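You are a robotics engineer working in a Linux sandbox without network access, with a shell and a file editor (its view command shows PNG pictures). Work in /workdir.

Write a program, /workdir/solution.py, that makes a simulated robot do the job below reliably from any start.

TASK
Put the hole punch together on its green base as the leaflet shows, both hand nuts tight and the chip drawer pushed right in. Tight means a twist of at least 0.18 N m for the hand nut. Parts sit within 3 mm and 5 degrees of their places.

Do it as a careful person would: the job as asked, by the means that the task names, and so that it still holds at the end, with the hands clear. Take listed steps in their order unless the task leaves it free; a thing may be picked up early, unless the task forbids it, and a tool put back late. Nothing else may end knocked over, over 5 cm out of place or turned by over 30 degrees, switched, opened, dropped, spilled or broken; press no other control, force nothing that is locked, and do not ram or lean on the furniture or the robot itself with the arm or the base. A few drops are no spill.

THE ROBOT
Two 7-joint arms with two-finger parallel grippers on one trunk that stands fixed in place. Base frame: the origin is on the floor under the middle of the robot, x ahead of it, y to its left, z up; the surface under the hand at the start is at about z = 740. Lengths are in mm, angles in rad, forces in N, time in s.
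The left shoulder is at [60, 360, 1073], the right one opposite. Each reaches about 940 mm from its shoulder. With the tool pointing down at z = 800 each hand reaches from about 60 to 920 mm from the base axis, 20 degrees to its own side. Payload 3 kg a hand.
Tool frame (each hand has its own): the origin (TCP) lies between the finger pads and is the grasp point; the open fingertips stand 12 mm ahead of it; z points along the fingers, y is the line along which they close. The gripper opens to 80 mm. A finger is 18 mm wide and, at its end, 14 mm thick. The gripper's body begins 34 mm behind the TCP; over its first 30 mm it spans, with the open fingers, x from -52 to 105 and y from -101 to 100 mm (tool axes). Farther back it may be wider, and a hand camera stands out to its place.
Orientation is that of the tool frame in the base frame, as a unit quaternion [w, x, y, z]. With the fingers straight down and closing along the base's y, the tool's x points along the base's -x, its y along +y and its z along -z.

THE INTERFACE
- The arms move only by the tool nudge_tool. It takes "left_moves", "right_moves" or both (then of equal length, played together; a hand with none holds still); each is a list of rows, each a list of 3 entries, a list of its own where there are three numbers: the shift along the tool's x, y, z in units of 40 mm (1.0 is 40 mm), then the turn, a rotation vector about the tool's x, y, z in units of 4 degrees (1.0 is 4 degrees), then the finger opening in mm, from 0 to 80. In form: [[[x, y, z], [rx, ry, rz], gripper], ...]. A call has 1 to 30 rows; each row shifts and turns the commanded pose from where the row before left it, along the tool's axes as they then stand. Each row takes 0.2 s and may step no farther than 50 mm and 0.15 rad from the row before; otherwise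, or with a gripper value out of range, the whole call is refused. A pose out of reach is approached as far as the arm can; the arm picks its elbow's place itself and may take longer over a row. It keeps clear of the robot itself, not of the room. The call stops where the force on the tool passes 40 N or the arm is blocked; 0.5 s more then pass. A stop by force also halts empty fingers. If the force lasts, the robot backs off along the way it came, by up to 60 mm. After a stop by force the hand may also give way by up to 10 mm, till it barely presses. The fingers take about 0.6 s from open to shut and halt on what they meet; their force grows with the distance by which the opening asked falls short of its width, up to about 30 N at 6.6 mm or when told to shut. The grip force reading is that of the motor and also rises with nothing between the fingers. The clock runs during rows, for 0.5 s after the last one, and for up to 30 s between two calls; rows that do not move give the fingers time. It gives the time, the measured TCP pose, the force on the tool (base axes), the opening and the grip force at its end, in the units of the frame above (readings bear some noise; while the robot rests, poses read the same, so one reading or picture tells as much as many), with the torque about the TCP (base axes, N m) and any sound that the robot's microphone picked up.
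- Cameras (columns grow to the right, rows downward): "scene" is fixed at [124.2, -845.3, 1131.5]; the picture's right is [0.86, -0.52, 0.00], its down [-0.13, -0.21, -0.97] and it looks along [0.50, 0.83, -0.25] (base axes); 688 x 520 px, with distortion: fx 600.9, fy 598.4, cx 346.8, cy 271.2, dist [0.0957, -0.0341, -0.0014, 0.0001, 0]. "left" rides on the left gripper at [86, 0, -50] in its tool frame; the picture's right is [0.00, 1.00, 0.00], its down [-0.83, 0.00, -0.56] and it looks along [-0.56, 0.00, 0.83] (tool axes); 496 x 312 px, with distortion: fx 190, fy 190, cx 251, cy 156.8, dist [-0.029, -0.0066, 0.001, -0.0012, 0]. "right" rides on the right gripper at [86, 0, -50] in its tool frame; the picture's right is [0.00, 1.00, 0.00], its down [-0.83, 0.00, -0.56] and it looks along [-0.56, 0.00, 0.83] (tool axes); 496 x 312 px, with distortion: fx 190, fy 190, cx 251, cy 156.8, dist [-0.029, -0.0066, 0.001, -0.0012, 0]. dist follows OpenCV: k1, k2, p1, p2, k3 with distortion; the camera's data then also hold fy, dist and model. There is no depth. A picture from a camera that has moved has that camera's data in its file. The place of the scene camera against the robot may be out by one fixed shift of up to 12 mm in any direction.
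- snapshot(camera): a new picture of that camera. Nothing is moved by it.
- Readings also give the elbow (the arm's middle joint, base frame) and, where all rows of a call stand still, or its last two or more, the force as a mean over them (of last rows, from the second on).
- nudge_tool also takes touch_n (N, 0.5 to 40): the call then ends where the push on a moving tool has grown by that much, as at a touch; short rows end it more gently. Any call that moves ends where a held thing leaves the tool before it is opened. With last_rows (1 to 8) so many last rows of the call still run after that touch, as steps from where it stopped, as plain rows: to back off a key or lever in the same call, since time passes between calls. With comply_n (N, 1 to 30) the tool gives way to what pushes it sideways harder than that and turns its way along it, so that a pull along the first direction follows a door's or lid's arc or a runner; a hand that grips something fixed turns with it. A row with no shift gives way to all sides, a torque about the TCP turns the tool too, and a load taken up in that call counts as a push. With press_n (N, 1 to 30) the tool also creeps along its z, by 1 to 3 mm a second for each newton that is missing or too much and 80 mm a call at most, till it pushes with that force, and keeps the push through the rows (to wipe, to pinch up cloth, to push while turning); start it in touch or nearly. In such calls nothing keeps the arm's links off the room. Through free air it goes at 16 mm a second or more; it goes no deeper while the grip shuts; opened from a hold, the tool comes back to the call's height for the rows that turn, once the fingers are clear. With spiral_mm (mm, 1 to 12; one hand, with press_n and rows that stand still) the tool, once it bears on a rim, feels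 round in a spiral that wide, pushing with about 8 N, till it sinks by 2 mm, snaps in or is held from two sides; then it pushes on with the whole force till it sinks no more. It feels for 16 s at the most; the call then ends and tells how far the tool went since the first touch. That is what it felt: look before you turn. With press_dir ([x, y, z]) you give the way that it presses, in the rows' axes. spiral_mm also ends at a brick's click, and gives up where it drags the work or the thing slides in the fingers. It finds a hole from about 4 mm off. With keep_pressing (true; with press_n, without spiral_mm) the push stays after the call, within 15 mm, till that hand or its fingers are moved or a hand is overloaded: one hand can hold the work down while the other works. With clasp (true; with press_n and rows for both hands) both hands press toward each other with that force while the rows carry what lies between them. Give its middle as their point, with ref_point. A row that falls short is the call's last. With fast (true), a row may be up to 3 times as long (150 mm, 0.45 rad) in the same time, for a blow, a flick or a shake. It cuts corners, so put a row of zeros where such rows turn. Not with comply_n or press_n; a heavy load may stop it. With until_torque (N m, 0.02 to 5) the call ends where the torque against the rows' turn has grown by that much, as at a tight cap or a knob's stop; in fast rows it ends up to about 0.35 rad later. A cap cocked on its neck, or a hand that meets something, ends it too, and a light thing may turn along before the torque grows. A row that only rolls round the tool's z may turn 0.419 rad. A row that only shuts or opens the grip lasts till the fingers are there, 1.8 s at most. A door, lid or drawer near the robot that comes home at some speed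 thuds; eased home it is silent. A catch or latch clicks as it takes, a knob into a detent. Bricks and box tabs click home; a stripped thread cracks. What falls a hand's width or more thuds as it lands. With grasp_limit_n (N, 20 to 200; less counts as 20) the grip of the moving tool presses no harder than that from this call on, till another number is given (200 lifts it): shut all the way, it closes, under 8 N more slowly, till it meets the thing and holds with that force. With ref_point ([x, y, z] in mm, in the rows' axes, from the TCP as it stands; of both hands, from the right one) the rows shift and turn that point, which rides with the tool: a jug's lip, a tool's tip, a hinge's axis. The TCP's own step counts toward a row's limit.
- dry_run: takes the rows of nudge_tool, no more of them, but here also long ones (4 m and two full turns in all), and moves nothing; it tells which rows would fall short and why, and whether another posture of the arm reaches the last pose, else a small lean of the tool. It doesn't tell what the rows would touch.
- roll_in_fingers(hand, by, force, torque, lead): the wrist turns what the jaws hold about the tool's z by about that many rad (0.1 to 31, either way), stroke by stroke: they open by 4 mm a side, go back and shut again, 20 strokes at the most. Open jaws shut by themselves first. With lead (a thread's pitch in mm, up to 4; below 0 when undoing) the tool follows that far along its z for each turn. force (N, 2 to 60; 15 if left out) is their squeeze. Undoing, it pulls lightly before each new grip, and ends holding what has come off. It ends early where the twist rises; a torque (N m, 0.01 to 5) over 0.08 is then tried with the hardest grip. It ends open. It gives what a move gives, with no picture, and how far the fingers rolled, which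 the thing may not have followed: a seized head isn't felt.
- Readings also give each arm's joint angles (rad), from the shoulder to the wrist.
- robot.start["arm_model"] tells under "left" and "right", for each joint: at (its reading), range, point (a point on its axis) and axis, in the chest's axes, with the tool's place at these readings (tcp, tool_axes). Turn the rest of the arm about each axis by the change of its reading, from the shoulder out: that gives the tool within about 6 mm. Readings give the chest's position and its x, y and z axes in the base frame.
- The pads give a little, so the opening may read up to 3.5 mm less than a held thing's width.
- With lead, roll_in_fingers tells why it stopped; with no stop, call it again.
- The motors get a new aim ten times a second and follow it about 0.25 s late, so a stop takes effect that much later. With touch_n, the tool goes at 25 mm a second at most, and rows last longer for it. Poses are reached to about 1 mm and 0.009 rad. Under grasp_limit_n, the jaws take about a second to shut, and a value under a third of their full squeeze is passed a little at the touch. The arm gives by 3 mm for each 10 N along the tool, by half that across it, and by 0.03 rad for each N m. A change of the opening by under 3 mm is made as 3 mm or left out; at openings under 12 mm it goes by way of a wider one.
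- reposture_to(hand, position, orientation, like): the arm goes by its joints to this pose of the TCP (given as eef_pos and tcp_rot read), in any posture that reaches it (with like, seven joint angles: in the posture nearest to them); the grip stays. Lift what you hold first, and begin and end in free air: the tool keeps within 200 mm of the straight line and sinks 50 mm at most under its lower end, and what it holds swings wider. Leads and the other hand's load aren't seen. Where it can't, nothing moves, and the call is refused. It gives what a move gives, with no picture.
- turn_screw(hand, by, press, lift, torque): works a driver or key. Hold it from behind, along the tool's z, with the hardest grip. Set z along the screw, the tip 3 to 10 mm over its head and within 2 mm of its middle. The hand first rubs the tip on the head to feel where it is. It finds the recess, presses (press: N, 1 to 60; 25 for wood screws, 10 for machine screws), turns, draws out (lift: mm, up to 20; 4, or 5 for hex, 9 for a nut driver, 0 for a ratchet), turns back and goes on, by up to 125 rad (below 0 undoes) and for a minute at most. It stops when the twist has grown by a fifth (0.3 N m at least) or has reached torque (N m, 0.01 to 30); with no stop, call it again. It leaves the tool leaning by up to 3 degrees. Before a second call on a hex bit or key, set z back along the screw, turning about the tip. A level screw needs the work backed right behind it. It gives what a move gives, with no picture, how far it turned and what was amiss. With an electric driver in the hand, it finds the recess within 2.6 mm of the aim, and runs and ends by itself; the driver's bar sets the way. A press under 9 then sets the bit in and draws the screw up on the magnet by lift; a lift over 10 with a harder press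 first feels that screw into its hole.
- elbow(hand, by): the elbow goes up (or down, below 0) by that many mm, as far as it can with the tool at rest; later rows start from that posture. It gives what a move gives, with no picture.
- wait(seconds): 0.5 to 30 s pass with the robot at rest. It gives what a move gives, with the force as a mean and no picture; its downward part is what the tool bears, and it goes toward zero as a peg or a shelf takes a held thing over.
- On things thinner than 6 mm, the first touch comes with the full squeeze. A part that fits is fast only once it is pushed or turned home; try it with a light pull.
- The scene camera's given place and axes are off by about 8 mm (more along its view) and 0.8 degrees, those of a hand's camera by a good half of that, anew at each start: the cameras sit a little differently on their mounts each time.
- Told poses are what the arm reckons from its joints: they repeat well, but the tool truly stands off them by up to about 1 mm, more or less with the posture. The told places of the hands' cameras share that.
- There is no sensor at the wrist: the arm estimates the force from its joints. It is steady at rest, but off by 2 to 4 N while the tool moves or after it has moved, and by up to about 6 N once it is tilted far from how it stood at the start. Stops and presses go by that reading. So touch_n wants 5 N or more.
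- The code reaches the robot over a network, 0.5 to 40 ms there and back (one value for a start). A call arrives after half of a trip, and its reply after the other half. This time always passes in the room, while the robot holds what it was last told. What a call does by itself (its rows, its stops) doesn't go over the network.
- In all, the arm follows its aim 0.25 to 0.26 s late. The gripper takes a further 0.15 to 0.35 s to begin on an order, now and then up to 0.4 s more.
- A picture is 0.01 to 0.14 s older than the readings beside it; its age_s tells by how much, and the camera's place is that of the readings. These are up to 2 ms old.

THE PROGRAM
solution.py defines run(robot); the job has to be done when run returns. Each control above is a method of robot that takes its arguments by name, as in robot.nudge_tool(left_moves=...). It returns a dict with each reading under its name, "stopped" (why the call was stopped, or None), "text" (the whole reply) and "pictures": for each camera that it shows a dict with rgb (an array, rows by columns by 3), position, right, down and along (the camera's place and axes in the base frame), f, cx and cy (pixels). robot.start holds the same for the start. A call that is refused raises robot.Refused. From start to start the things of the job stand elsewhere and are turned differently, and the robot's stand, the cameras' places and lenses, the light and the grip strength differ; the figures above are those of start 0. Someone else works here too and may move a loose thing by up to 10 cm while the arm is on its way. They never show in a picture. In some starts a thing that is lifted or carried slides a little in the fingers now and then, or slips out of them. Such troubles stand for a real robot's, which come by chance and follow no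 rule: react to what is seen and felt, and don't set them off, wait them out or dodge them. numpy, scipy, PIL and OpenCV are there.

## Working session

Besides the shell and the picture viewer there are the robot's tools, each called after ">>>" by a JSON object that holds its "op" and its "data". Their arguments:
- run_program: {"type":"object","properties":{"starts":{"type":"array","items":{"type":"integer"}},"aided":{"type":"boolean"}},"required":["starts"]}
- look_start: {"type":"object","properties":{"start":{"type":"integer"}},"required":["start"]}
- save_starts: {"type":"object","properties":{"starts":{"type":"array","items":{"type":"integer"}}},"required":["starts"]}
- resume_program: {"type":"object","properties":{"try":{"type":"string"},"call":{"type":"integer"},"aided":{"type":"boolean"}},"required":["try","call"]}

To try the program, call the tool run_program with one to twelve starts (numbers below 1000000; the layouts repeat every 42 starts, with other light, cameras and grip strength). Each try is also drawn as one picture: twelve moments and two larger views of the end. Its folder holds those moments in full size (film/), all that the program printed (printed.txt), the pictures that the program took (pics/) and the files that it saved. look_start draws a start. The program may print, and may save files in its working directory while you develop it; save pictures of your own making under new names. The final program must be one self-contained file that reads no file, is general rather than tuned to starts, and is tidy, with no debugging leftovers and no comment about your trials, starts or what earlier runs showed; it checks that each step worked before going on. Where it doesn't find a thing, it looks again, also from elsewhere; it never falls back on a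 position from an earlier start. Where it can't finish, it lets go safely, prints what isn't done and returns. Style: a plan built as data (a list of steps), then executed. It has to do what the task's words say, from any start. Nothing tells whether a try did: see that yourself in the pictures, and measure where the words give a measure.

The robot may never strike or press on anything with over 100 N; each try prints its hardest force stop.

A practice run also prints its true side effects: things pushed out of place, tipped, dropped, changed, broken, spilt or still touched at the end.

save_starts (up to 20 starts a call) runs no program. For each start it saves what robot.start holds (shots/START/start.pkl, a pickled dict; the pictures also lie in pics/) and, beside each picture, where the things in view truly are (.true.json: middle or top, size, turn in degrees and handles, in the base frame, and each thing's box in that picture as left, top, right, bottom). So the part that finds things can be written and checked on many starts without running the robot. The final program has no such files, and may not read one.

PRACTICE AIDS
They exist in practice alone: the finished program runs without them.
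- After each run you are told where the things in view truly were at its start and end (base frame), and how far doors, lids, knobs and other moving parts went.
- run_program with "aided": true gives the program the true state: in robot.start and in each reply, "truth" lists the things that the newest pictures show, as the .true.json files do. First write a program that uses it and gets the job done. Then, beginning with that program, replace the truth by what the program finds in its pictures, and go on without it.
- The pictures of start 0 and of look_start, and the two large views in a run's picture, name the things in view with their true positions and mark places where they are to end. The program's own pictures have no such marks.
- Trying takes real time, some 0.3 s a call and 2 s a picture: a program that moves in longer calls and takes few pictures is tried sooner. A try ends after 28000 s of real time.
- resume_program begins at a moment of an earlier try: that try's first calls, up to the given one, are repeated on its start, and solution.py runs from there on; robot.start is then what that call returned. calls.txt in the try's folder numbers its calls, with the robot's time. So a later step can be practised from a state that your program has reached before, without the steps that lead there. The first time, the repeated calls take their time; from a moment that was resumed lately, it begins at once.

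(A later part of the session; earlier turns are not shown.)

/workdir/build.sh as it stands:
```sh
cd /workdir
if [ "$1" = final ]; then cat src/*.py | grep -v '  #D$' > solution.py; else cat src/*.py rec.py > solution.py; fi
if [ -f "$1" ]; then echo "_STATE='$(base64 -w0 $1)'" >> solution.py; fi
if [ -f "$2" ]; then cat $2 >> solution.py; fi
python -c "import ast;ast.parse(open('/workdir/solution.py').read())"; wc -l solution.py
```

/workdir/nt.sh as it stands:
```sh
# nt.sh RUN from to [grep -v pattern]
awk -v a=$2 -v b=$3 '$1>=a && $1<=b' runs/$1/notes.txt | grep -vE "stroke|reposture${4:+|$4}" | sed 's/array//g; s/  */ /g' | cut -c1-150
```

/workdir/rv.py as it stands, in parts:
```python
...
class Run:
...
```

```bash
cd /workdir; sh nt.sh 044_start160 0 110 "stroke|off |refit (chip)|in hand|correction|width" | cut -c1-150 | head -60; sh build.sh runs/040_start163/state_435.pkl
```

```text
0 STEP slip the press bar over the posts
0 MOVE press bar fit left [721.4 -6.3 758.9] -> [619.9 50. 828. ] w 35 47.0 47.0 cost 0 1 0
2 refit press bar 0.27 [721.7 -6.4 758.9] [ 0.3 -0.1 -0. ] tilt 0
4 at grip [-0. -0.5 -0. ] 
10 TRUE [627.0, 50.0, 872.0] est [627.3 50.5 871.9] yaw -90.0 tilt 1
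11 insert 19.9 of 25.0 [ 0.3 -0.9 -19.9] [-1.3 -0.1 0.6] the force on the tool changed by as much as was asked; the c
15 TRUE [627.0, 50.0, 873.0] est [627. 50.7 872.1] yaw -90.0 tilt 0
16 insert 20.5 of 25.0 [ 0.8 -1.1 -20.5] [-1.7 -1.1 5.3] 
17 get rid
23 refit press bar 0.31 [455.1 24.9 759. ] [0.1 0. 0.2] tilt 0
23 TRUE [456.0, 25.0, 759.0] est [455.1 24.9 759. ] yaw 120.0 tilt 0
27 sits pin 0.33 [620. 65.9 803.8] [ 0.1 -0.1 0.1] tilt 0
27 sits pin 0.27 [620.2 34.5 803.8] [0.3 0.5 0.1] tilt 0
27 sits pin 0.33 [619.7 2.3 803.7] [-0.2 0.4 0.1] tilt 0
27 sits pin 0.30 [621. 98.9 806.2] [1.1 0.9 2.6] tilt 3
33 sits pin 0.29 [620.8 98.7 806.2] [0.9 0.7 2.6] tilt 3
33 sits spring 0.20 [620. 98.4 805.1] [ 0.1 0.5 -0.9] tilt 1
33 refit press bar 0.23 [455.4 25. 758.9] [ 0.3 0.1 -0. ] tilt 0
33 sits pin 0.29 [620.8 98.7 806.2] [0.9 0.7 2.6] tilt 3
33 stuck pin 0.34 [636.1 91.9 813.5] tilt 52
33 MOVE pin lift left [636.1 91.9 813.5] -> [367.7 -3.9 742.7] w 14 22.0 26.0 cost 4 2 0
35 refit pin 0.31 [636. 91.3 813.5] [-0. -0.5 0. ] tilt 52
37 at grip [-0.3 0. 0.7] 
45 refit pin 0.31 [381.2 -25.1 745.3] [ 0.7 -0.5 -0.1] tilt 84
45 TRUE [381.0, -25.0, 745.0] est [381.2 -25.1 745.3] yaw -147.0 tilt 84
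45 MOVE pin fit left [381.2 -25.1 745.3] -> [619.9 98. 779. ] w 14 26.0 26.0 cost 1 1 1
47 refit pin 0.27 [379.7 -25.3 745.3] [-1.6 -0.1 0. ] tilt 84
49 at grip [ 0.6 -0.7 -0.5] 
52 TRUE [620.0, 98.0, 848.0] est [619.6 98. 848.2] yaw -165.0 tilt 1
53 insert 38.6 of 38.0 [ 0.3 -0.5 -38.6] [-1.8 -2.6 1.3] 
56 sits pin 0.23 [620.2 98.1 803.9] [0.3 0.2 0.3] tilt 1
56 TRUE [620.0, 97.0, 804.0] est [619.9 98. 803.6] yaw -165.0 tilt 0
60 sits pin 0.34 [619.8 65.9 803.9] [-0.1 -0.1 0.3] tilt 0
60 sits pin 0.28 [620.2 34.5 803.8] [0.3 0.5 0.1] tilt 0
60 sits pin 0.29 [619.6 2.3 803.8] [-0.4 0.3 0.1] tilt 1
60 sits pin 0.40 [619.7 97.6 804.1] [-0.2 -0.4 0.5] tilt 0
60 MOVE press bar fit right [455.4 25. 758.9] -> [619.9 50. 828. ] w 35 47.0 47.0 cost 0 0 0
64 refit press bar 0.00 [455.5 25. 759. ] [0. 0. 0.1] tilt 0
64 look_around [455.4 25. 758.9]
70 sits press bar 0.00 [627.2 50.6 847.3] [0.5 0.7 0.3] tilt 1
70 stuck press bar 0.00 [626.7 50. 847. ] tilt 0
70 found press bar 1 (0, 8) (([467., 123., 759.]), 0.28)
70 MOVE press bar fit right [466.8 122.9 759. ] -> [619.9 50. 828. ] w 35 47.0 47.0 cost 0 1 0
74 refit press bar 0.31 [466.8 122.3 759. ] [-0.1 -0.6 0. ] tilt 0
76 at grip [0.1 0.4 0.1] 
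83 TRUE [627.0, 50.0, 872.0] est [627.4 50.1 872.2] yaw -90.0 tilt 0
84 insert 25.1 of 25.0 [ -0.6 -0.2 -25.1] [-1.4 0.6 -1.7] 
87 sits press bar 0.35 [626.9 49.9 846.7] [ 0.1 -0. -0.3] tilt 1
87 TRUE [627.0, 50.0, 847.0] est [626.7 50. 847. ] yaw -90.0 tilt 0
87 STEP start the chip drawer in its slot
87 MOVE chip drawer fit right [ 598.6 -380.1 747.9] -> [577.9 49.9 742.1] w 24 36.0 36.0 cost 0 0 1
91 at grip [-0. -0.2 -0.6] 
95 TRUE [534.0, 50.0, 750.0] est [534.8 49.6 750.4] yaw -90.0 tilt 0
96 insert 44.1 of 44.0 [44.1 0.4 -0.4] [-3.6 1.3 -0.4] 
99 sits chip drawer 0.35 [577.8 49.5 750.6] [-0.6 -0.5 0.5] tilt 3
99 TRUE [578.0, 50.0, 750.0] est [578.4 49.9 750.1] yaw -90.0 tilt 2
99 STEP push the chip drawer right in
99 push 0.04108416576844998
104 pushed 0.17668769080858265 [-12.3 0. -1.1] 
107 drawer 0.5623117336768003 [-1. -0.1 -0.2]
2047 solution.py
```

>>> {"op": "resume_program", "data": {"try": "040_start163", "call": 435, "aided": true}}

```text
start 163: the program ran to its end; ended at 1488 s after 218 calls; force stops 0; side effects: none; picture: runs/045_start163/film.png
truly, at the start (base frame, mm): die plate middle [611.0, 209.0, 751.0], turned -2.0 degrees; guide block middle [647.0, 334.0, 781.0], turned 11.0 degrees; brass spacer middle [500.0, -190.0, 758.0], turned -90.0 degrees; brass spacer middle [544.0, -190.0, 758.0], turned -90.0 degrees; return spring middle [672.0, -374.0, 753.0], turned -108.0 degrees; punch pin middle [394.0, -142.0, 745.0], turned -112.0 degrees; return spring middle [555.0, -441.0, 753.0], turned -144.0 degrees; punch pin middle [705.0, -188.0, 745.0], turned 148.0 degrees; return spring middle [735.0, -87.0, 753.0], turned 13.0 degrees; punch pin middle [571.0, -339.0, 745.0], turned -86.0 degrees;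 return spring middle [443.0, 5.0, 753.0], turned -75.0 degrees; punch pin middle [496.0, 120.0, 745.0], turned -155.0 degrees; press bar middle [680.0, 13.0, 759.0], turned 98.0 degrees; chip drawer middle [411.0, -312.0, 748.0], turned 23.0 degrees; hand nut middle [588.0, -190.0, 756.0], turned -90.0 degrees; hand nut middle [635.0, -190.0, 756.0], turned -90.0 degrees
truly, at the end (base frame, mm): die plate middle [580.0, 50.0, 771.0], turned -90.0 degrees; guide block middle [580.0, 49.0, 814.0], turned -90.0 degrees; return spring middle [570.0, 2.0, 806.0], turned -53.0 degrees; punch pin middle [570.0, 66.0, 803.0], turned 151.0 degrees; return spring middle [570.0, 66.0, 806.0], turned -23.0 degrees; punch pin middle [570.0, 2.0, 803.0], turned 137.0 degrees; return spring middle [570.0, 34.0, 806.0], turned 10.0 degrees; punch pin middle [569.0, 33.0, 803.0], turned -16.0 degrees; return spring middle [570.0, 98.0, 806.0], turned 174.0 degrees; punch pin middle [570.0, 98.0, 803.0], turned 17.0 degrees; press bar middle [577.0, 50.0, 847.0], turned -90.0 degrees; chip drawer middle [558.0, 49.0, 750.0], turned -90.0 degrees; hand nut middle [592.0, 128.0, 805.0], turned -112.0 degrees; hand nut middle [592.0, -28.0, 805.0], turned -101.0 degrees; brass letter middle [485.0, 505.0, 760.0], turned -88.0 degrees; brass letter middle [485.0, 445.0, 760.0], turned -90.0 degrees
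```

```bash
cd /workdir; sh nt.sh 045_start163 0 110 "stroke|off |refit |in hand|correction|width|sits|at grip" | cut -c1-150 | head -24; rm -rf src_bak12; cp -r src src_bak12; sh build.sh
```

```text
0 STEP put a pin through each spring
0 MOVE spring lift left [570.4 98.2 806. ] -> [480.5 25.1 739.9] w 12 24.0 24.0 cost 3 0 0
11 TRUE [481.0, 24.0, 753.0] est [481.7 24. 752.9] yaw -53.0 tilt 0
11 MOVE spring lift right [577.4 70.6 802.6] -> [ 418.7 -150. 746. ] w 24 36.0 36.0 cost 6 3 0
23 look_around [ 406.1 -150.1 746.3]
31 stuck spring 0.00 [570.4 98.2 806. ] tilt 0
31 stuck spring 0.00 [570.4 66.2 806. ] tilt 0
31 found spring 1 (0, 8) (([ 407., -147., 746.]), 0.57)
31 TRUE [407.0, -148.0, 746.0] est [ 406.8 -147.3 746. ] yaw 113.0 tilt 90
31 MOVE spring fit left [481.3 23.3 752.9] -> [570.4 66.2 793. ] w 12 24.0 24.0 cost 0 0 0
33 travel True [484.3 24.1 807.3] [481.3 23.3 807.9]
42 TRUE [568.0, 65.0, 814.0] est [569.1 65.3 813.6] yaw -41.0 tilt 1
43 insert 4.1 of 8.0 [ 0.5 -0.6 -4.1] [-0.6 1.5 6.1] 
44 feel 8.6 [-2.4 -2.1 -9.8] [ 0.5 -0.4 0.1] it sank and bears again, or is held from two sides; the comm
47 TRUE [570.0, 66.0, 806.0] est [570.4 66.2 806. ] yaw -23.0 tilt 0
51 MOVE spring fit left [ 406.8 -147.3 746. ] -> [430.3 100. 740.9] w 12 24.0 24.0 cost 1 2 0
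62 TRUE [429.0, 99.0, 753.0] est [424.8 95.2 752.9] yaw -158.0 tilt 0
62 MOVE spring fit left [424.8 95.2 752.9] -> [570.4 98.2 793. ] w 12 24.0 24.0 cost 3 0 1
64 look_around [424.8 95.2 752.9]
68 stuck spring 0.00 [570.4 98.2 806. ] tilt 0
68 found spring 1 (0, 8) (([429., 99., 753.]), 0.6)
68 MOVE spring fit left [429.2 99.4 752.9] -> [570.4 98.2 793. ] w 12 24.0 24.0 cost 3 0 1
78 TRUE [570.0, 98.0, 815.0] est [569.8 98.3 814.3] yaw 174.0 tilt 1
79 insert 7.8 of 8.0 [ 0. 0.1 -7.8] [-1.3 0. 2.2] 
2046 solution.py
```

>>> {"op": "run_program", "data": {"starts": [164,165,166,167,168,169,170,171,172,173]}}

```text
start 164: the program ran to its end; ended at 1200 s after 524 calls; force stops 0; side effects: none; picture: runs/046_start164/film.png
truly, at the start (base frame, mm): die plate middle [533.0, 315.0, 751.0], turned 28.0 degrees; guide block middle [497.0, 382.0, 783.0], turned 28.0 degrees; brass spacer middle [492.0, -175.0, 758.0], turned -87.0 degrees; brass spacer middle [536.0, -172.0, 758.0], turned -87.0 degrees; return spring middle [720.0, 115.0, 753.0], turned 70.0 degrees; punch pin middle [648.0, 185.0, 745.0], turned 65.0 degrees; return spring middle [537.0, -373.0, 753.0], turned 67.0 degrees; punch pin middle [470.0, 190.0, 745.0], turned 61.0 degrees; return spring middle [652.0, 49.0, 753.0], turned 168.0 degrees; punch pin middle [597.0, -25.0, 745.0], turned 69.0 degrees; return spring middle [482.0, -237.0, 753.0], turned 139.0 degrees; punch pin middle [723.0, -224.0, 745.0], turned 36.0 degrees; press bar middle [427.0, 87.0, 759.0], turned 142.0 degrees; chip drawer middle [579.0, -265.0, 748.0], turned 0.0 degrees; hand nut middle [654.0, -161.0, 753.0], turned -37.0 degrees; hand nut middle [709.0, 19.0, 748.0], turned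 125.0 degrees
truly, at the end (base frame, mm): die plate middle [580.0, 100.0, 771.0], turned -90.0 degrees; guide block middle [580.0, 100.0, 814.0], turned -90.0 degrees; return spring middle [570.0, 83.0, 806.0], turned -141.0 degrees; punch pin middle [570.0, 83.0, 803.0], turned 34.0 degrees; return spring middle [570.0, 116.0, 806.0], turned -37.0 degrees; punch pin middle [570.0, 147.0, 803.0], turned 106.0 degrees; return spring middle [571.0, 148.0, 806.0], turned 100.0 degrees; punch pin middle [570.0, 52.0, 803.0], turned -119.0 degrees; return spring middle [570.0, 52.0, 806.0], turned 19.0 degrees; punch pin middle [570.0, 116.0, 803.0], turned 167.0 degrees; press bar middle [577.0, 99.0, 847.0], turned -90.0 degrees; chip drawer middle [558.0, 100.0, 750.0], turned -90.0 degrees; hand nut middle [592.0, 178.0, 805.0], turned 129.0 degrees; hand nut middle [592.0, 22.0, 805.0], turned -4.0 degrees; brass letter middle [485.0, 495.0, 760.0], turned -90.0 degrees; brass letter middle [485.0, 555.0, 760.0], turned -88.0 degrees

start 165: the program ran to its end; ended at 1272 s after 542 calls; force stops 0; side effects: none; picture: runs/046_start165/film.png
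truly, at the start (base frame, mm): die plate middle [584.0, 305.0, 751.0], turned -15.0 degrees; guide block middle [604.0, 378.0, 783.0], turned -15.0 degrees; brass spacer middle [514.0, -161.0, 758.0], turned -90.0 degrees; brass spacer middle [558.0, -161.0, 758.0], turned -90.0 degrees; return spring middle [712.0, 33.0, 753.0], turned 91.0 degrees; punch pin middle [733.0, -207.0, 745.0], turned -98.0 degrees; return spring middle [740.0, -157.0, 753.0], turned 51.0 degrees; punch pin middle [639.0, -4.0, 745.0], turned 16.0 degrees; return spring middle [452.0, 28.0, 753.0], turned -164.0 degrees; punch pin middle [450.0, -208.0, 745.0], turned -47.0 degrees; return spring middle [671.0, 218.0, 753.0], turned 140.0 degrees; punch pin middle [646.0, 22.0, 745.0], turned 15.0 degrees; press bar middle [671.0, 124.0, 759.0], turned -89.0 degrees; chip drawer middle [603.0, -314.0, 748.0], turned -23.0 degrees; hand nut middle [621.0, -111.0, 756.0], turned 170.0 degrees; hand nut middle [695.0, -61.0, 748.0], turned -116.0 degrees
truly, at the end (base frame, mm): die plate middle [580.0, 101.0, 771.0], turned -90.0 degrees; guide block middle [580.0, 99.0, 814.0], turned -90.0 degrees; return spring middle [570.0, 84.0, 806.0], turned 65.0 degrees; punch pin middle [570.0, 52.0, 803.0], turned 165.0 degrees; return spring middle [570.0, 52.0, 806.0], turned 93.0 degrees; punch pin middle [570.0, 148.0, 804.0], turned 66.0 degrees; return spring middle [570.0, 147.0, 806.0], turned -169.0 degrees; punch pin middle [570.0, 83.0, 803.0], turned 2.0 degrees; return spring middle [570.0, 115.0, 806.0], turned 126.0 degrees; punch pin middle [570.0, 116.0, 803.0], turned 90.0 degrees; press bar middle [577.0, 100.0, 847.0], turned -90.0 degrees; chip drawer middle [558.0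, 100.0, 750.0], turned -90.0 degrees; hand nut middle [592.0, 178.0, 805.0], turned -27.0 degrees; hand nut middle [592.0, 22.0, 805.0], turned -8.0 degrees; brass letter middle [485.0, 495.0, 760.0], turned -90.0 degrees; brass letter middle [485.0, 555.0, 760.0], turned -88.0 degrees

start 166: the program ran to its end; ended at 1126 s after 476 calls; force stops 0; side effects: none; picture: runs/046_start166/film.png
truly, at the start (base frame, mm): die plate middle [737.0, 249.0, 751.0], turned -16.0 degrees; guide block middle [630.0, 416.0, 775.0], turned -2.0 degrees; brass spacer middle [614.0, -161.0, 758.0], turned -90.0 degrees; brass spacer middle [658.0, -161.0, 758.0], turned -90.0 degrees; return spring middle [506.0, 1.0, 753.0], turned 132.0 degrees; punch pin middle [596.0, 107.0, 745.0], turned -167.0 degrees; return spring middle [844.0, -22.0, 753.0], turned -23.0 degrees; punch pin middle [586.0, 262.0, 745.0], turned 144.0 degrees; return spring middle [475.0, -41.0, 753.0], turned 152.0 degrees; punch pin middle [679.0, -206.0, 749.0], turned 156.0 degrees; return spring middle [596.0, -228.0, 753.0], turned -20.0 degrees; punch pin middle [486.0, -193.0, 745.0], turned 146.0 degrees; press bar middle [789.0, 82.0, 759.0], turned 126.0 degrees; chip drawer middle [797.0, -266.0, 748.0], turned -16.0 degrees; hand nut middle [702.0, -161.0, 756.0], turned -90.0 degrees; hand nut middle [834.0, -167.0, 748.0], turned -79.0 degrees
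truly, at the end (base frame, mm): die plate middle [680.0, 100.0, 771.0], turned -90.0 degrees; guide block middle [680.0, 100.0, 814.0], turned -90.0 degrees; brass spacer middle [692.0, 178.0, 776.0], turned -105.0 degrees; return spring middle [671.0, 117.0, 806.0], turned 159.0 degrees; punch pin middle [670.0, 52.0, 803.0], turned -179.0 degrees; return spring middle [670.0, 148.0, 806.0], turned -53.0 degrees; punch pin middle [670.0, 84.0, 803.0], turned 10.0 degrees; return spring middle [670.0, 84.0, 806.0], turned 119.0 degrees; punch pin middle [671.0, 148.0, 803.0], turned -35.0 degrees; return spring middle [670.0, 52.0, 806.0], turned 39.0 degrees; punch pin middle [671.0, 116.0, 803.0], turned 120.0 degrees; press bar middle [677.0, 100.0, 847.0], turned -90.0 degrees; chip drawer middle [658.0, 100.0, 750.0], turned -90.0 degrees; hand nut middle [692.0, 22.0, 805.0], turned -22.0 degrees; hand nut middle [692.0, 178.0, 805.0], turned -73.0 degrees; brass letter middle [585.0, 495.0, 760.0], turned -90.0 degrees

start 167: the program ran to its end; ended at 1243 s after 530 calls; force stops 0; side effects: none; picture: runs/046_start167/film.png
truly, at the start (base frame, mm): die plate middle [616.0, 257.0, 751.0], turned 7.0 degrees; guide block middle [552.0, 380.0, 780.0], turned 158.0 degrees; brass spacer middle [613.0, -142.0, 758.0], turned -96.0 degrees; brass spacer middle [656.0, -146.0, 758.0], turned -96.0 degrees; return spring middle [557.0, -74.0, 753.0], turned -125.0 degrees; punch pin middle [757.0, -399.0, 745.0], turned 171.0 degrees; return spring middle [731.0, 26.0, 753.0], turned 61.0 degrees; punch pin middle [576.0, 126.0, 745.0], turned -162.0 degrees; return spring middle [517.0, 125.0, 753.0], turned 98.0 degrees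; punch pin middle [814.0, -11.0, 745.0], turned 26.0 degrees; return spring middle [587.0, 182.0, 753.0], turned 158.0 degrees; press bar middle [782.0, 113.0, 759.0], turned -94.0 degrees; chip drawer middle [635.0, -247.0, 748.0], turned -2.0 degrees; hand nut middle [700.0, -151.0, 756.0], turned -96.0 degrees; hand nut middle [821.0, -74.0, 748.0], turned -179.0 degrees; slat rest middle [611.0, 295.0, 744.0], turned 7.0 degrees
truly, at the end (base frame, mm): die plate middle [680.0, 100.0, 771.0], turned -90.0 degrees; guide block middle [680.0, 100.0, 814.0], turned -90.0 degrees; brass spacer middle [692.0, 178.0, 776.0], turned 158.0 degrees; return spring middle [670.0, 53.0, 806.0], turned 98.0 degrees; punch pin middle [670.0, 117.0, 803.0], turned 147.0 degrees; return spring middle [670.0, 116.0, 806.0], turned 37.0 degrees; punch pin middle [671.0, 148.0, 803.0], turned 75.0 degrees; return spring middle [670.0, 148.0, 806.0], turned 53.0 degrees; punch pin middle [670.0, 52.0, 803.0], turned -115.0 degrees; return spring middle [670.0, 84.0, 806.0], turned 128.0 degrees; punch pin middle [670.0, 84.0, 803.0], turned -15.0 degrees; press bar middle [677.0, 100.0, 847.0], turned -90.0 degrees; chip drawer middle [658.0, 100.0, 750.0], turned -90.0 degrees; hand nut middle [692.0, 22.0, 805.0], turned -101.0 degrees; hand nut middle [692.0, 178.0, 805.0], turned 176.0 degrees; brass letter middle [638.0, 495.0, 760.0], turned 2.0 degrees

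start 168: the program ran to its end; ended at 1105 s after 490 calls; force stops 0; side effects: none; picture: runs/046_start168/film.png
truly, at the start (base frame, mm): die plate middle [673.0, 255.0, 751.0], turned -4.0 degrees; guide block middle [654.0, 386.0, 781.0], turned 42.0 degrees; brass spacer middle [614.0, -161.0, 758.0], turned -90.0 degrees; brass spacer middle [658.0, -161.0, 758.0], turned -90.0 degrees; return spring middle [501.0, -85.0, 753.0], turned 124.0 degrees; punch pin middle [510.0, -4.0, 745.0], turned -114.0 degrees; return spring middle [801.0, -190.0, 753.0], turned 37.0 degrees; punch pin middle [752.0, 174.0, 745.0], turned 28.0 degrees; return spring middle [768.0, 191.0, 753.0], turned 27.0 degrees; punch pin middle [437.0, -35.0, 745.0], turned 93.0 degrees; return spring middle [544.0, -119.0, 753.0], turned 23.0 degrees; press bar middle [541.0, 89.0, 759.0], turned 10.0 degrees; chip drawer middle [799.0, -329.0, 748.0], turned -6.0 degrees; hand nut middle [763.0, -173.0, 756.0], turned -101.0 degrees; hand nut middle [801.0, -56.0, 748.0], turned -105.0 degrees; parts board middle [680.0, -115.0, 754.0], turned -90.0 degrees
truly, at the end (base frame, mm): die plate middle [680.0, 100.0, 771.0], turned -90.0 degrees; guide block middle [681.0, 100.0, 814.0], turned -90.0 degrees; return spring middle [671.0, 115.0, 806.0], turned 18.0 degrees; punch pin middle [670.0, 53.0, 803.0], turned 151.0 degrees; return spring middle [670.0, 53.0, 806.0], turned 99.0 degrees; punch pin middle [670.0, 148.0, 803.0], turned 45.0 degrees; return spring middle [671.0, 84.0, 806.0], turned 116.0 degrees; punch pin middle [670.0, 116.0, 803.0], turned 135.0 degrees; return spring middle [671.0, 148.0, 806.0], turned 9.0 degrees;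 punch pin middle [670.0, 84.0, 803.0], turned -70.0 degrees; press bar middle [677.0, 100.0, 847.0], turned -90.0 degrees; chip drawer middle [658.0, 100.0, 750.0], turned -90.0 degrees; hand nut middle [692.0, 22.0, 805.0], turned -105.0 degrees; hand nut middle [692.0, 178.0, 805.0], turned -98.0 degrees; brass letter middle [585.0, 495.0, 760.0], turned -90.0 degrees; brass letter middle [585.0, 555.0, 760.0], turned -88.0 degrees

start 169: the program ran to its end; ended at 1073 s after 382 calls; force stops 0; side effects: none; picture: runs/046_start169/film.png
truly, at the start (base frame, mm): die plate middle [708.0, 247.0, 751.0], turned 1.0 degrees; guide block middle [665.0, 410.0, 775.0], turned -178.0 degrees; brass spacer middle [614.0, -161.0, 758.0], turned -90.0 degrees; brass spacer middle [658.0, -161.0, 758.0], turned -90.0 degrees; return spring middle [420.0, -64.0, 753.0], turned -170.0 degrees; punch pin middle [482.0, 13.0, 745.0], turned -14.0 degrees; return spring middle [412.0, -168.0, 753.0], turned -26.0 degrees; punch pin middle [777.0, -366.0, 745.0], turned 24.0 degrees; return spring middle [661.0, -284.0, 753.0], turned 166.0 degrees; punch pin middle [757.0, 40.0, 745.0], turned -85.0 degrees; return spring middle [533.0, -126.0, 753.0], turned -3.0 degrees; punch pin middle [795.0, -19.0, 745.0], turned -25.0 degrees; press bar middle [577.0, 127.0, 759.0], turned -100.0 degrees; chip drawer middle [496.0, -327.0, 748.0], turned -126.0 degrees; hand nut middle [657.0, -228.0, 748.0], turned -113.0 degrees; hand nut middle [895.0, -233.0, 748.0], turned -149.0 degrees
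truly, at the end (base frame, mm): die plate middle [680.0, 100.0, 771.0], turned -90.0 degrees; guide block middle [680.0, 100.0, 814.0], turned -90.0 degrees; return spring middle [420.0, -64.0, 753.0], turned -170.0 degrees; punch pin middle [482.0, 13.0, 745.0], turned -14.0 degrees; return spring middle [412.0, -168.0, 753.0], turned -26.0 degrees; punch pin middle [777.0, -366.0, 745.0], turned 24.0 degrees; return spring middle [661.0, -284.0, 753.0], turned 166.0 degrees; punch pin middle [530.0, -51.0, 745.0], turned 148.0 degrees; return spring middle [533.0, -126.0, 753.0], turned -3.0 degrees; punch pin middle [432.0, 72.0, 745.0], turned -68.0 degrees; press bar middle [577.0, 127.0, 759.0], turned -100.0 degrees; chip drawer middle [496.0, -327.0, 748.0], turned -126.0 degrees; hand nut middle [692.0, 22.0, 812.0], turned -99.0 degrees; hand nut middle [692.0, 178.0, 805.0], turned -121.0 degrees; brass letter middle [585.0, 495.0, 760.0], turned -90.0 degrees; brass letter middle [638.0, 495.0, 760.0], turned 2.0 degrees
Not done, because a hand nut would not go tight: turn both hand nuts tight; stand a spring in each counterbore; put a pin through each spring; slip the press bar over the posts; start the chip drawer in its slot; push the chip drawer right in

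start 170: the program ran to its end; ended at 1169 s after 499 calls; force stops 0; side effects: none; picture: runs/046_start170/film.png
truly, at the start (base frame, mm): die plate middle [706.0, 188.0, 751.0], turned -10.0 degrees; guide block middle [589.0, 283.0, 779.0], turned -157.0 degrees; brass spacer middle [606.0, -239.0, 758.0], turned -93.0 degrees; brass spacer middle [649.0, -242.0, 758.0], turned -93.0 degrees; return spring middle [532.0, -179.0, 753.0], turned 1.0 degrees; punch pin middle [596.0, 72.0, 745.0], turned -139.0 degrees; return spring middle [669.0, -340.0, 753.0], turned 53.0 degrees; punch pin middle [775.0, -57.0, 745.0], turned 29.0 degrees; return spring middle [736.0, 72.0, 753.0], turned -97.0 degrees; punch pin middle [797.0, 50.0, 745.0], turned 155.0 degrees; return spring middle [624.0, -298.0, 753.0], turned -103.0 degrees; punch pin middle [553.0, 144.0, 745.0], turned 107.0 degrees; press bar middle [507.0, -83.0, 759.0], turned 99.0 degrees; chip drawer middle [753.0, -449.0, 748.0], turned 162.0 degrees; hand nut middle [698.0, -272.0, 754.0], turned 138.0 degrees; hand nut middle [803.0, -227.0, 748.0], turned -59.0 degrees
truly, at the end (base frame, mm): die plate middle [680.0, -1.0, 771.0], turned -90.0 degrees; guide block middle [680.0, 0.0, 814.0], turned -90.0 degrees; return spring middle [671.0, -48.0, 806.0], turned 35.0 degrees; punch pin middle [671.0, -48.0, 803.0], turned 165.0 degrees; return spring middle [671.0, 16.0, 806.0], turned 129.0 degrees; punch pin middle [671.0, 16.0, 803.0], turned 150.0 degrees; return spring middle [670.0, 48.0, 806.0], turned -161.0 degrees; punch pin middle [670.0, -16.0, 803.0], turned 57.0 degrees; return spring middle [670.0, -16.0, 806.0], turned -89.0 degrees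; punch pin middle [670.0, 48.0, 803.0], turned -15.0 degrees; press bar middle [676.0, 0.0, 847.0], turned -90.0 degrees; chip drawer middle [658.0, 0.0, 750.0], turned -90.0 degrees; hand nut middle [692.0, 78.0, 805.0], turned 42.0 degrees; hand nut middle [692.0, -78.0, 805.0], turned -111.0 degrees; brass letter middle [585.0, 455.0, 760.0], turned -88.0 degrees; brass letter middle [585.0, 395.0, 760.0], turned -90.0 degrees

start 171: the program ran to its end; ended at 1282 s after 537 calls; force stops 0; side effects: none; picture: runs/046_start171/film.png
truly, at the start (base frame, mm): die plate middle [567.0, 253.0, 751.0], turned 3.0 degrees; guide block middle [535.0, 372.0, 781.0], turned 38.0 degrees; brass spacer middle [566.0, -160.0, 758.0], turned -91.0 degrees; brass spacer middle [610.0, -161.0, 758.0], turned -91.0 degrees; return spring middle [539.0, 180.0, 753.0], turned 25.0 degrees; punch pin middle [481.0, -6.0, 745.0], turned 68.0 degrees; return spring middle [493.0, 56.0, 753.0], turned -122.0 degrees; punch pin middle [777.0, -241.0, 745.0], turned 58.0 degrees; return spring middle [786.0, -186.0, 753.0], turned -164.0 degrees; punch pin middle [559.0, 44.0, 745.0], turned 143.0 degrees; return spring middle [683.0, 188.0, 753.0], turned 22.0 degrees; punch pin middle [589.0, -112.0, 753.0], turned -23.0 degrees; press bar middle [718.0, 42.0, 759.0], turned 82.0 degrees; chip drawer middle [613.0, -313.0, 748.0], turned 138.0 degrees; hand nut middle [654.0, -162.0, 756.0], turned -91.0 degrees; hand nut middle [854.0, -174.0, 748.0], turned -35.0 degrees
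truly, at the end (base frame, mm): die plate middle [630.0, 100.0, 771.0], turned -90.0 degrees; guide block middle [630.0, 100.0, 814.0], turned -90.0 degrees; brass spacer middle [642.0, 22.0, 776.0], turned -52.0 degrees; return spring middle [620.0, 116.0, 806.0], turned 44.0 degrees; punch pin middle [620.0, 116.0, 803.0], turned -150.0 degrees; return spring middle [620.0, 84.0, 806.0], turned -108.0 degrees; punch pin middle [621.0, 84.0, 803.0], turned 45.0 degrees; return spring middle [621.0, 52.0, 806.0], turned -103.0 degrees; punch pin middle [621.0, 148.0, 803.0], turned -125.0 degrees; return spring middle [621.0, 148.0, 806.0], turned -39.0 degrees; punch pin middle [620.0, 52.0, 803.0], turned 60.0 degrees; press bar middle [627.0, 100.0, 847.0], turned -90.0 degrees; chip drawer middle [608.0, 100.0, 750.0], turned -90.0 degrees; hand nut middle [642.0, 22.0, 805.0], turned -75.0 degrees; hand nut middle [642.0, 178.0, 805.0], turned -51.0 degrees; brass letter middle [535.0, 495.0, 760.0], turned -90.0 degrees

start 172: the program ran to its end; ended at 1513 s after 620 calls; force stops 0; side effects: none; picture: runs/046_start172/film.png
truly, at the start (base frame, mm): die plate middle [747.0, 98.0, 751.0], turned 1.0 degrees; guide block middle [753.0, 232.0, 780.0], turned -156.0 degrees; brass spacer middle [664.0, -311.0, 758.0], turned -90.0 degrees; brass spacer middle [708.0, -311.0, 758.0], turned -90.0 degrees; return spring middle [650.0, -34.0, 753.0], turned 56.0 degrees; punch pin middle [513.0, -263.0, 745.0], turned -57.0 degrees; return spring middle [788.0, -363.0, 753.0], turned 97.0 degrees; punch pin middle [486.0, -158.0, 745.0], turned -103.0 degrees; return spring middle [597.0, -31.0, 753.0], turned 115.0 degrees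; punch pin middle [870.0, -366.0, 745.0], turned -154.0 degrees; return spring middle [610.0, -260.0, 753.0], turned 10.0 degrees; punch pin middle [681.0, 45.0, 764.0], turned 173.0 degrees; press bar middle [828.0, -113.0, 759.0], turned 57.0 degrees; chip drawer middle [664.0, -445.0, 748.0], turned -112.0 degrees; hand nut middle [752.0, -311.0, 756.0], turned -90.0 degrees; hand nut middle [876.0, -268.0, 748.0], turned 43.0 degrees
truly, at the end (base frame, mm): die plate middle [730.0, -50.0, 771.0], turned -90.0 degrees; guide block middle [731.0, -50.0, 814.0], turned -90.0 degrees; brass spacer middle [742.0, -128.0, 776.0], turned -105.0 degrees; return spring middle [720.0, -2.0, 806.0], turned 12.0 degrees; punch pin middle [720.0, -2.0, 803.0], turned -11.0 degrees; return spring middle [720.0, -35.0, 806.0], turned 22.0 degrees; punch pin middle [720.0, -66.0, 803.0], turned 27.0 degrees; return spring middle [720.0, -66.0, 806.0], turned -66.0 degrees; punch pin middle [721.0, -34.0, 803.0], turned 150.0 degrees; return spring middle [721.0, -98.0, 806.0], turned 65.0 degrees; punch pin middle [721.0, -98.0, 803.0], turned -90.0 degrees; press bar middle [727.0, -50.0, 847.0], turned -90.0 degrees; chip drawer middle [708.0, -51.0, 750.0], turned -90.0 degrees; hand nut middle [742.0, -128.0, 805.0], turned 3.0 degrees; hand nut middle [742.0, 28.0, 805.0], turned 75.0 degrees; brass letter middle [635.0, 405.0, 760.0], turned -88.0 degrees

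start 173: the program ran to its end; ended at 1284 s after 549 calls; force stops 0; side effects: none; picture: runs/046_start173/film.png
truly, at the start (base frame, mm): die plate middle [689.0, 235.0, 751.0], turned -28.0 degrees; guide block middle [484.0, 269.0, 775.0], turned -146.0 degrees; brass spacer middle [600.0, -218.0, 758.0], turned -87.0 degrees; brass spacer middle [644.0, -215.0, 758.0], turned -87.0 degrees; return spring middle [505.0, -55.0, 753.0], turned -23.0 degrees; punch pin middle [522.0, -260.0, 745.0], turned -21.0 degrees; return spring middle [624.0, -60.0, 753.0], turned 167.0 degrees; punch pin middle [764.0, 37.0, 745.0], turned 5.0 degrees; return spring middle [790.0, 50.0, 753.0], turned 55.0 degrees; punch pin middle [792.0, -85.0, 745.0], turned 137.0 degrees; punch pin middle [805.0, -185.0, 745.0], turned -30.0 degrees; press bar middle [539.0, 98.0, 759.0], turned -103.0 degrees; chip drawer middle [542.0, -409.0, 748.0], turned 9.0 degrees; hand nut middle [717.0, -332.0, 748.0], turned 114.0 degrees; hand nut middle [809.0, -285.0, 748.0], turned -57.0 degrees; slat rest middle [707.0, 269.0, 744.0], turned -28.0 degrees
truly, at the end (base frame, mm): die plate middle [680.0, 51.0, 771.0], turned -90.0 degrees; guide block middle [679.0, 49.0, 814.0], turned -90.0 degrees; return spring middle [670.0, 34.0, 806.0], turned 37.0 degrees; punch pin middle [670.0, 97.0, 803.0], turned 49.0 degrees; return spring middle [670.0, 1.0, 806.0], turned -128.0 degrees; punch pin middle [670.0, 2.0, 803.0], turned -166.0 degrees; return spring middle [669.0, 98.0, 806.0], turned -170.0 degrees; punch pin middle [670.0, 34.0, 803.0], turned 90.0 degrees; return spring middle [670.0, 65.0, 806.0], turned 35.0 degrees; punch pin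 middle [669.0, 66.0, 803.0], turned 116.0 degrees; press bar middle [676.0, 49.0, 847.0], turned -90.0 degrees; chip drawer middle [658.0, 51.0, 750.0], turned -90.0 degrees; hand nut middle [692.0, 128.0, 805.0], turned -27.0 degrees; hand nut middle [692.0, -28.0, 805.0], turned -77.0 degrees; brass letter middle [638.0, 445.0, 760.0], turned 2.0 degrees; type galley middle [665.0, 475.0, 744.0], turned -90.0 degrees
```

```bash
cd /workdir; sh nt.sh 046_start169 115 400 "stroke|off |refit (pin|spring|press|chip)|twist 0 6[56]" | cut -c1-170 | head -70; for r in runs/046_*; do echo $r $(grep -c LOST $r/notes.txt) rid $(grep -c "get rid" $r/notes.txt) look $(grep -c look_ $r/notes.txt) $(grep -h SOUND $r/notes.txt | cut -c1-90| tr '\n' ' '); done
```

```text
115 found pin 1 (0, 8) (([795., -19., 745.]), 0.19)
115 MOVE pin lift right [795.3 -19.2 745.3] -> [451.3 87.2 742.7] w 17 29.0 29.0 cost 2 3 0
119 at grip [ 0.7 0. -0.4] 
120 width 15.2 [-1. -0.1 0.6]
126 look_around [428.8 74.6 745.9]
133 found pin 1 (0, 8) (([432., 72., 745.]), 0.18)
133 STEP set the guide block on the spacers
133 MOVE guide block fit left [664.6 409.7 774.8] -> [680.1 99.8 779. ] w 44 56.0 56.0 cost 0 0 0
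135 refit guide block 0.31 [664.3 409.4 775. ] [-0.3 -0.3 0.2] tilt 0
137 at grip [-0.3 0.2 0.6] 
138 width 44.0 [0. 0.4 2.7]
141 in hand 0.61 [0.2 0.1 0.3] [-0.2 0.3 -0.1]
141 correction 0.75 [-0.1 0. 0. ]
143 in hand 0.60 [0.2 0.1 0.3] [-0.3 0.3 -0.1]
143 correction 0.78 [-0. -0. 0.1]
146 insert 34.9 of 35.0 [ -0.7 0.1 -34.9] [-0.6 -0.4 -1.5] 
149 sits guide block 0.35 [679.3 99.3 813.7] [-0.7 -0.4 -0.3] tilt 1
149 STEP start a hand nut on each stud
149 MOVE hand nut fit right [ 656.6 -227.8 747.9] -> [692. 21.7 804. ] w 30 42.0 42.0 cost 0 0 0
151 travel True [ 659.4 -229.8 799.7] [ 656.6 -227.8 799.9]
152 refit hand nut 0.31 [ 656.4 -227.8 748. ] [-0.2 -0. 0.1] tilt 0
154 at grip [-0.4 0.6 0. ] 
155 width 28.9 [-1.3 -1.1 2. ]
158 in hand 0.33 [ 0.2 -0.1 0.4] [ 0.1 0. -0.1]
158 correction 0.61 [0.2 0. 0. ]
160 in hand 0.32 [ 0.2 -0. 0.4] [-0. 0.1 0. ]
160 correction 0.62 [0.1 0.2 0. ]
162 insert 10.0 of 10.0 [ 0.2 0. -10. ] [ 0.6 -1.3 1.9] 
165 sits hand nut 0.31 [691.5 21.9 812.5] [-0.4 0.2 0.5] tilt 0
165 MOVE hand nut fit right [ 894.3 -233.4 748. ] -> [692.1 177.7 804. ] w 30 42.0 42.0 cost 4 0 2
167 refit hand nut 0.27 [ 894.7 -233.2 748. ] [0.4 0.1 0. ] tilt 0
169 at grip [-0.1 0.2 0.2] 
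170 width 27.8 [-1.2 -0.8 0.4]
173 in hand 0.44 FREE(0.27) [ 3.2 -0.1 -2.4] [ 0.4 3.4 -0.2]
173 correction 0.75 [-0. 0.1 0.1]
175 in hand 0.41 FREE(0.28) [ 2.5 -0.1 -1.9] [ 0.1 3.3 -0.1]
175 correction 0.59 [ 0.1 -0. 0.1]
176 insert 2.7 of 10.0 [ 0.6 0.3 -2.7] [-0.7 -0.4 -0.2] the force on the tool changed by as much as was asked; the 
177 feel 8.4 [-1.1 -2.2 -9.6] [ 1.2 -0.2 0.5] it sank and bears again, or is held from two sides; the com
179 in hand 0.32 [0.6 0.2 0.7] [ 0.1 0. -0.1]
179 correction 0.77 [ 0.2 0. -0.1]
181 in hand 0.32 [0.6 0.3 0.7] [ 0.1 0.1 -0.1]
181 correction 0.57 [-0. 0.3 -0.3]
183 insert 8.9 of 10.0 [ 0. -0.9 -8.9] [ 0.4 -1.6 -0.4] the force on the tool changed by as much as was asked; the 
186 sits hand nut 0.29 [691.7 177.5 812.4] [-0.5 -0.2 0.4] tilt 1
186 STEP turn both hand nuts tight
189 correction 0.62 [ 0. -0.4 -0.3]
246 twist 1 17 the twist at the wrist rose to the torque asked for
258 twist 1 20 the twist at the wrist rose to the torque asked for
261 twist 0 68 
276 twist 1 22 the twist at the wrist rose to the torque asked for
282 twist 1 22 the twist at the wrist rose to the torque asked for
286 correction 0.64 [-0.1 -0.4 -0.3]
334 twist 1 25 the twist at the wrist rose to the torque asked for
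337 twist 0 70 
340 twist 1 64 the twist at the wrist rose to the torque asked for
355 twist 0 68 
358 twist 0 72 
361 twist 0 35 
370 twist 0 67 
376 twist 1 63 the twist at the wrist rose to the torque asked for
381 UNFINISHED a hand nut would not go tight Traceback (most recent call last):
382 END real 1469 s, in calls 1200 s
runs/046_start164 0 rid 0 look 1
runs/046_start165 3 rid 0 look 4
runs/046_start166 1 rid 0 look 1
runs/046_start167 1 rid 0 look 4
runs/046_start168 1 rid 1 look 2
runs/046_start169 0 rid 0 look 3
runs/046_start170 0 rid 0 look 0
runs/046_start171 0 rid 0 look 3
runs/046_start172 0 rid 0 look 5
runs/046_start173 1 rid 0 look 4
```

```bash
cd /workdir; export OMP_NUM_THREADS=1 OPENBLAS_NUM_THREADS=1; cat > t6.py <<'E'
from rv import *
r=Run('046_start169')
for i in range(225,382):
    n,k,x=r.L[i]
    if n=='roll_in_fingers' and i<300:
        s=k['hand']; print(i,s,x[s+'_eef_pos'],x[s+'_ft_torque'],x[s+'_width'],(x['stopped'] or '')[:50],'|',[l for l in x['text'].split('\n') if 'roll' in l or 'twist' in l][0][:200])
print(r.L[246][2]['text'])
E
python t6.py; grep stroke runs/046_start169/notes.txt | head -22 | cut -c1-80; grep -h twist runs/046_start16[45678]/notes.txt | cut -c1-22 | tr '\n' ';'
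```

```text
237 left [691.6, 176.3, 815.5] [-0.03, -0.25, 0.12] 44.0  | fingers rolled: 1.134
240 left [691.6, 177.4, 815.4] [0.05, -0.26, -0.02] 44.8  | fingers rolled: 1.134
243 left [691.9, 178.0, 814.7] [0.05, -0.27, 0.09] 45.5  | fingers rolled: 1.134
246 left [692.4, 176.9, 815.0] [0.06, -0.17, 0.14] 45.1 the twist at the wrist rose to the torque asked fo | fingers rolled: 0.192
249 left [691.8, 177.6, 815.3] [0.18, -0.2, 0.08] 45.1  | fingers rolled: 1.134
252 left [691.5, 176.8, 816.1] [0.02, -0.12, 0.05] 45.1  | fingers rolled: 1.134
255 left [691.2, 177.0, 815.9] [-0.07, -0.23, -0.03] 45.1  | fingers rolled: 1.134
258 left [692.3, 177.4, 815.4] [0.04, -0.25, 0.12] 45.1 the twist at the wrist rose to the torque asked fo | fingers rolled: 0.314
261 left [691.4, 177.3, 816.4] [0.1, -0.06, 0.07] 45.1  | fingers rolled: 1.134
264 left [691.6, 177.4, 815.6] [0.18, -0.24, 0.07] 45.9  | fingers rolled: 1.134
267 left [691.3, 176.7, 815.8] [0.07, -0.29, 0.04] 45.9  | fingers rolled: 1.134
270 left [691.9, 177.8, 815.7] [0.1, -0.11, 0.07] 45.9  | fingers rolled: 1.134
273 left [691.6, 177.4, 815.5] [0.09, -0.33, 0.05] 45.9  | fingers rolled: 1.134
276 left [692.4, 177.0, 816.3] [0.07, -0.22, 0.08] 45.1 the twist at the wrist rose to the torque asked fo | fingers rolled: 0.367
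279 left [691.0, 176.6, 816.3] [-0.05, -0.26, 0.15] 45.9  | fingers rolled: 1.134
282 left [692.1, 177.3, 816.2] [0.18, -0.29, 0.11] 45.1 the twist at the wrist rose to the torque asked fo | fingers rolled: 0.367
time: 578.9
left_eef_pos: [692.4, 176.9, 815.0]
left_tcp_rot: [-0.001, 0.624, 0.781, 0.001]
left_wrist_force: [0.4, 0.0, 0.6]
left_mean force: [0.56, -0.07, 0.63]
left_ft_torque: [0.06, -0.17, 0.14]
left_width: 45.1
left_grip_force: 0.1
left_joint angles: [0.113, 0.691, 0.183, 1.77, -0.185, 0.698, -0.951]
left_elbow: [321.0, 315.0, 1264.8]
right_eef_pos: [378.6, -479.6, 1080.6]
right_tcp_rot: [-0.002, -0.002, 1.0, -0.001]
right_wrist_force: [-1.3, -0.8, 1.0]
right_mean force: [-1.34, -0.82, 1.02]
right_ft_torque: [0.16, -0.04, -0.29]
right_width: 42.2
right_grip_force: 0.1
right_joint angles: [-0.867, -0.742, 0.454, 2.655, 0.319, 1.197, -0.646]
right_elbow: [-15.1, -215.0, 1356.0]
chest position: [0.1, -0.0, 1073.0]
chest axes: [[1.0, 0.0, 0.0], [0.0, 1.0, 0.0], [0.0, 0.0, 1.0]]
fingers rolled: 0.192
strokes: 2
stopped: the twist at the wrist rose to the torque asked for
192   stroke 29.6 [-0.1  1.1  0.5] 0.3 
194   stroke 28.1 [0.5 0.6 1. ] 0.0 
196   stroke 29.6 [-3.1  3.   0.7] 0.01 
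198   stroke 28.1 [-2.   2.3  1. ] 0.0 
200   stroke 29.6 [0.8 0.1 2. ] 0.03 
202   stroke 28.1 [-3.7  2.5  1.6] 0.12 
204   stroke 29.6 [-0.6  0.2  0.7] 0.02 
206   stroke 28.1 [ 0.1  0.2 -0.1] 0.07 
208   stroke 29.6 [-5.8  0.1  2.1] 0.13 
210   stroke 28.1 [1.6 1.2 1. ] 0.16 
212   stroke 29.6 [-1.4  2.5 -0.6] 0.15 
214   stroke 28.1 [ 0.5  4.8 -0.1] 0.15 
216   stroke 29.6 [-0.8  1.7  0.8] 0.13 
218   stroke 28.1 [-0.6  3.7  0.7] 0.11 
220   stroke 29.6 [-3.1  3.4  1.8] 0.06 
222   stroke 28.1 [3.1 2.2 0.4] 0.21 
224   stroke 29.2 [-1.   4.2  0.4] 0.18 
226   stroke 28.1 [0.1 1.2 0.7] 0.15 
228   stroke 29.2 [-0.4  0.6  0.5] 0.17 
230   stroke 28.1 [-2.9  2.3  1.1] 0.17 
232   stroke 29.2 [-2.2  2.6  1.7] 0.22 
234   stroke 28.1 [-0.7  1.8  0.6] 0.23 
240   twist 0 65 ;243   twist 0 65 ;246   twist 1 23 the t;249   twist 2 27 the t;302   twist 0 65 ;305   twist 0 66 ;308   twist 0 65 ;311   twist 1 13 the t;314   twist 2 15 the t;256   twist 0 65 ;259   twist 0 65 ;262   twist 0 66 ;265   twist 1 38 the t;268   twist 2 3 the tw;321   twist 0 65 ;324   twist 0 65 ;327   twist 0 66 ;330   twist 1 18 the t;333   twist 2 19 the t;198   twist 0 65 ;201   twist 0 65 ;204   twist 1 21 the t;207   twist 2 13 the t;260   twist 0 65 ;263   twist 0 65 ;266   twist 0 65 ;269   twist 1 29 the t;272   twist 2 -1 the t;254   twist 0 66 ;257   twist 0 66 ;260   twist 1 15 the t;263   twist 2 15 the t;316   twist 0 66 ;319   twist 0 65 ;322   twist 0 65 ;325   twist 1 3 the tw;328   twist 2 5 the tw;201   twist 0 65 ;204   twist 0 65 ;207   twist 0 65 ;210   twist 1 8 the tw;213   twist 2 2 the tw;266   twist 0 66 ;269   twist 0 65 ;272   twist 0 66 ;275   twist 1 7 the tw;278   twist 2 9 the tw;
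```

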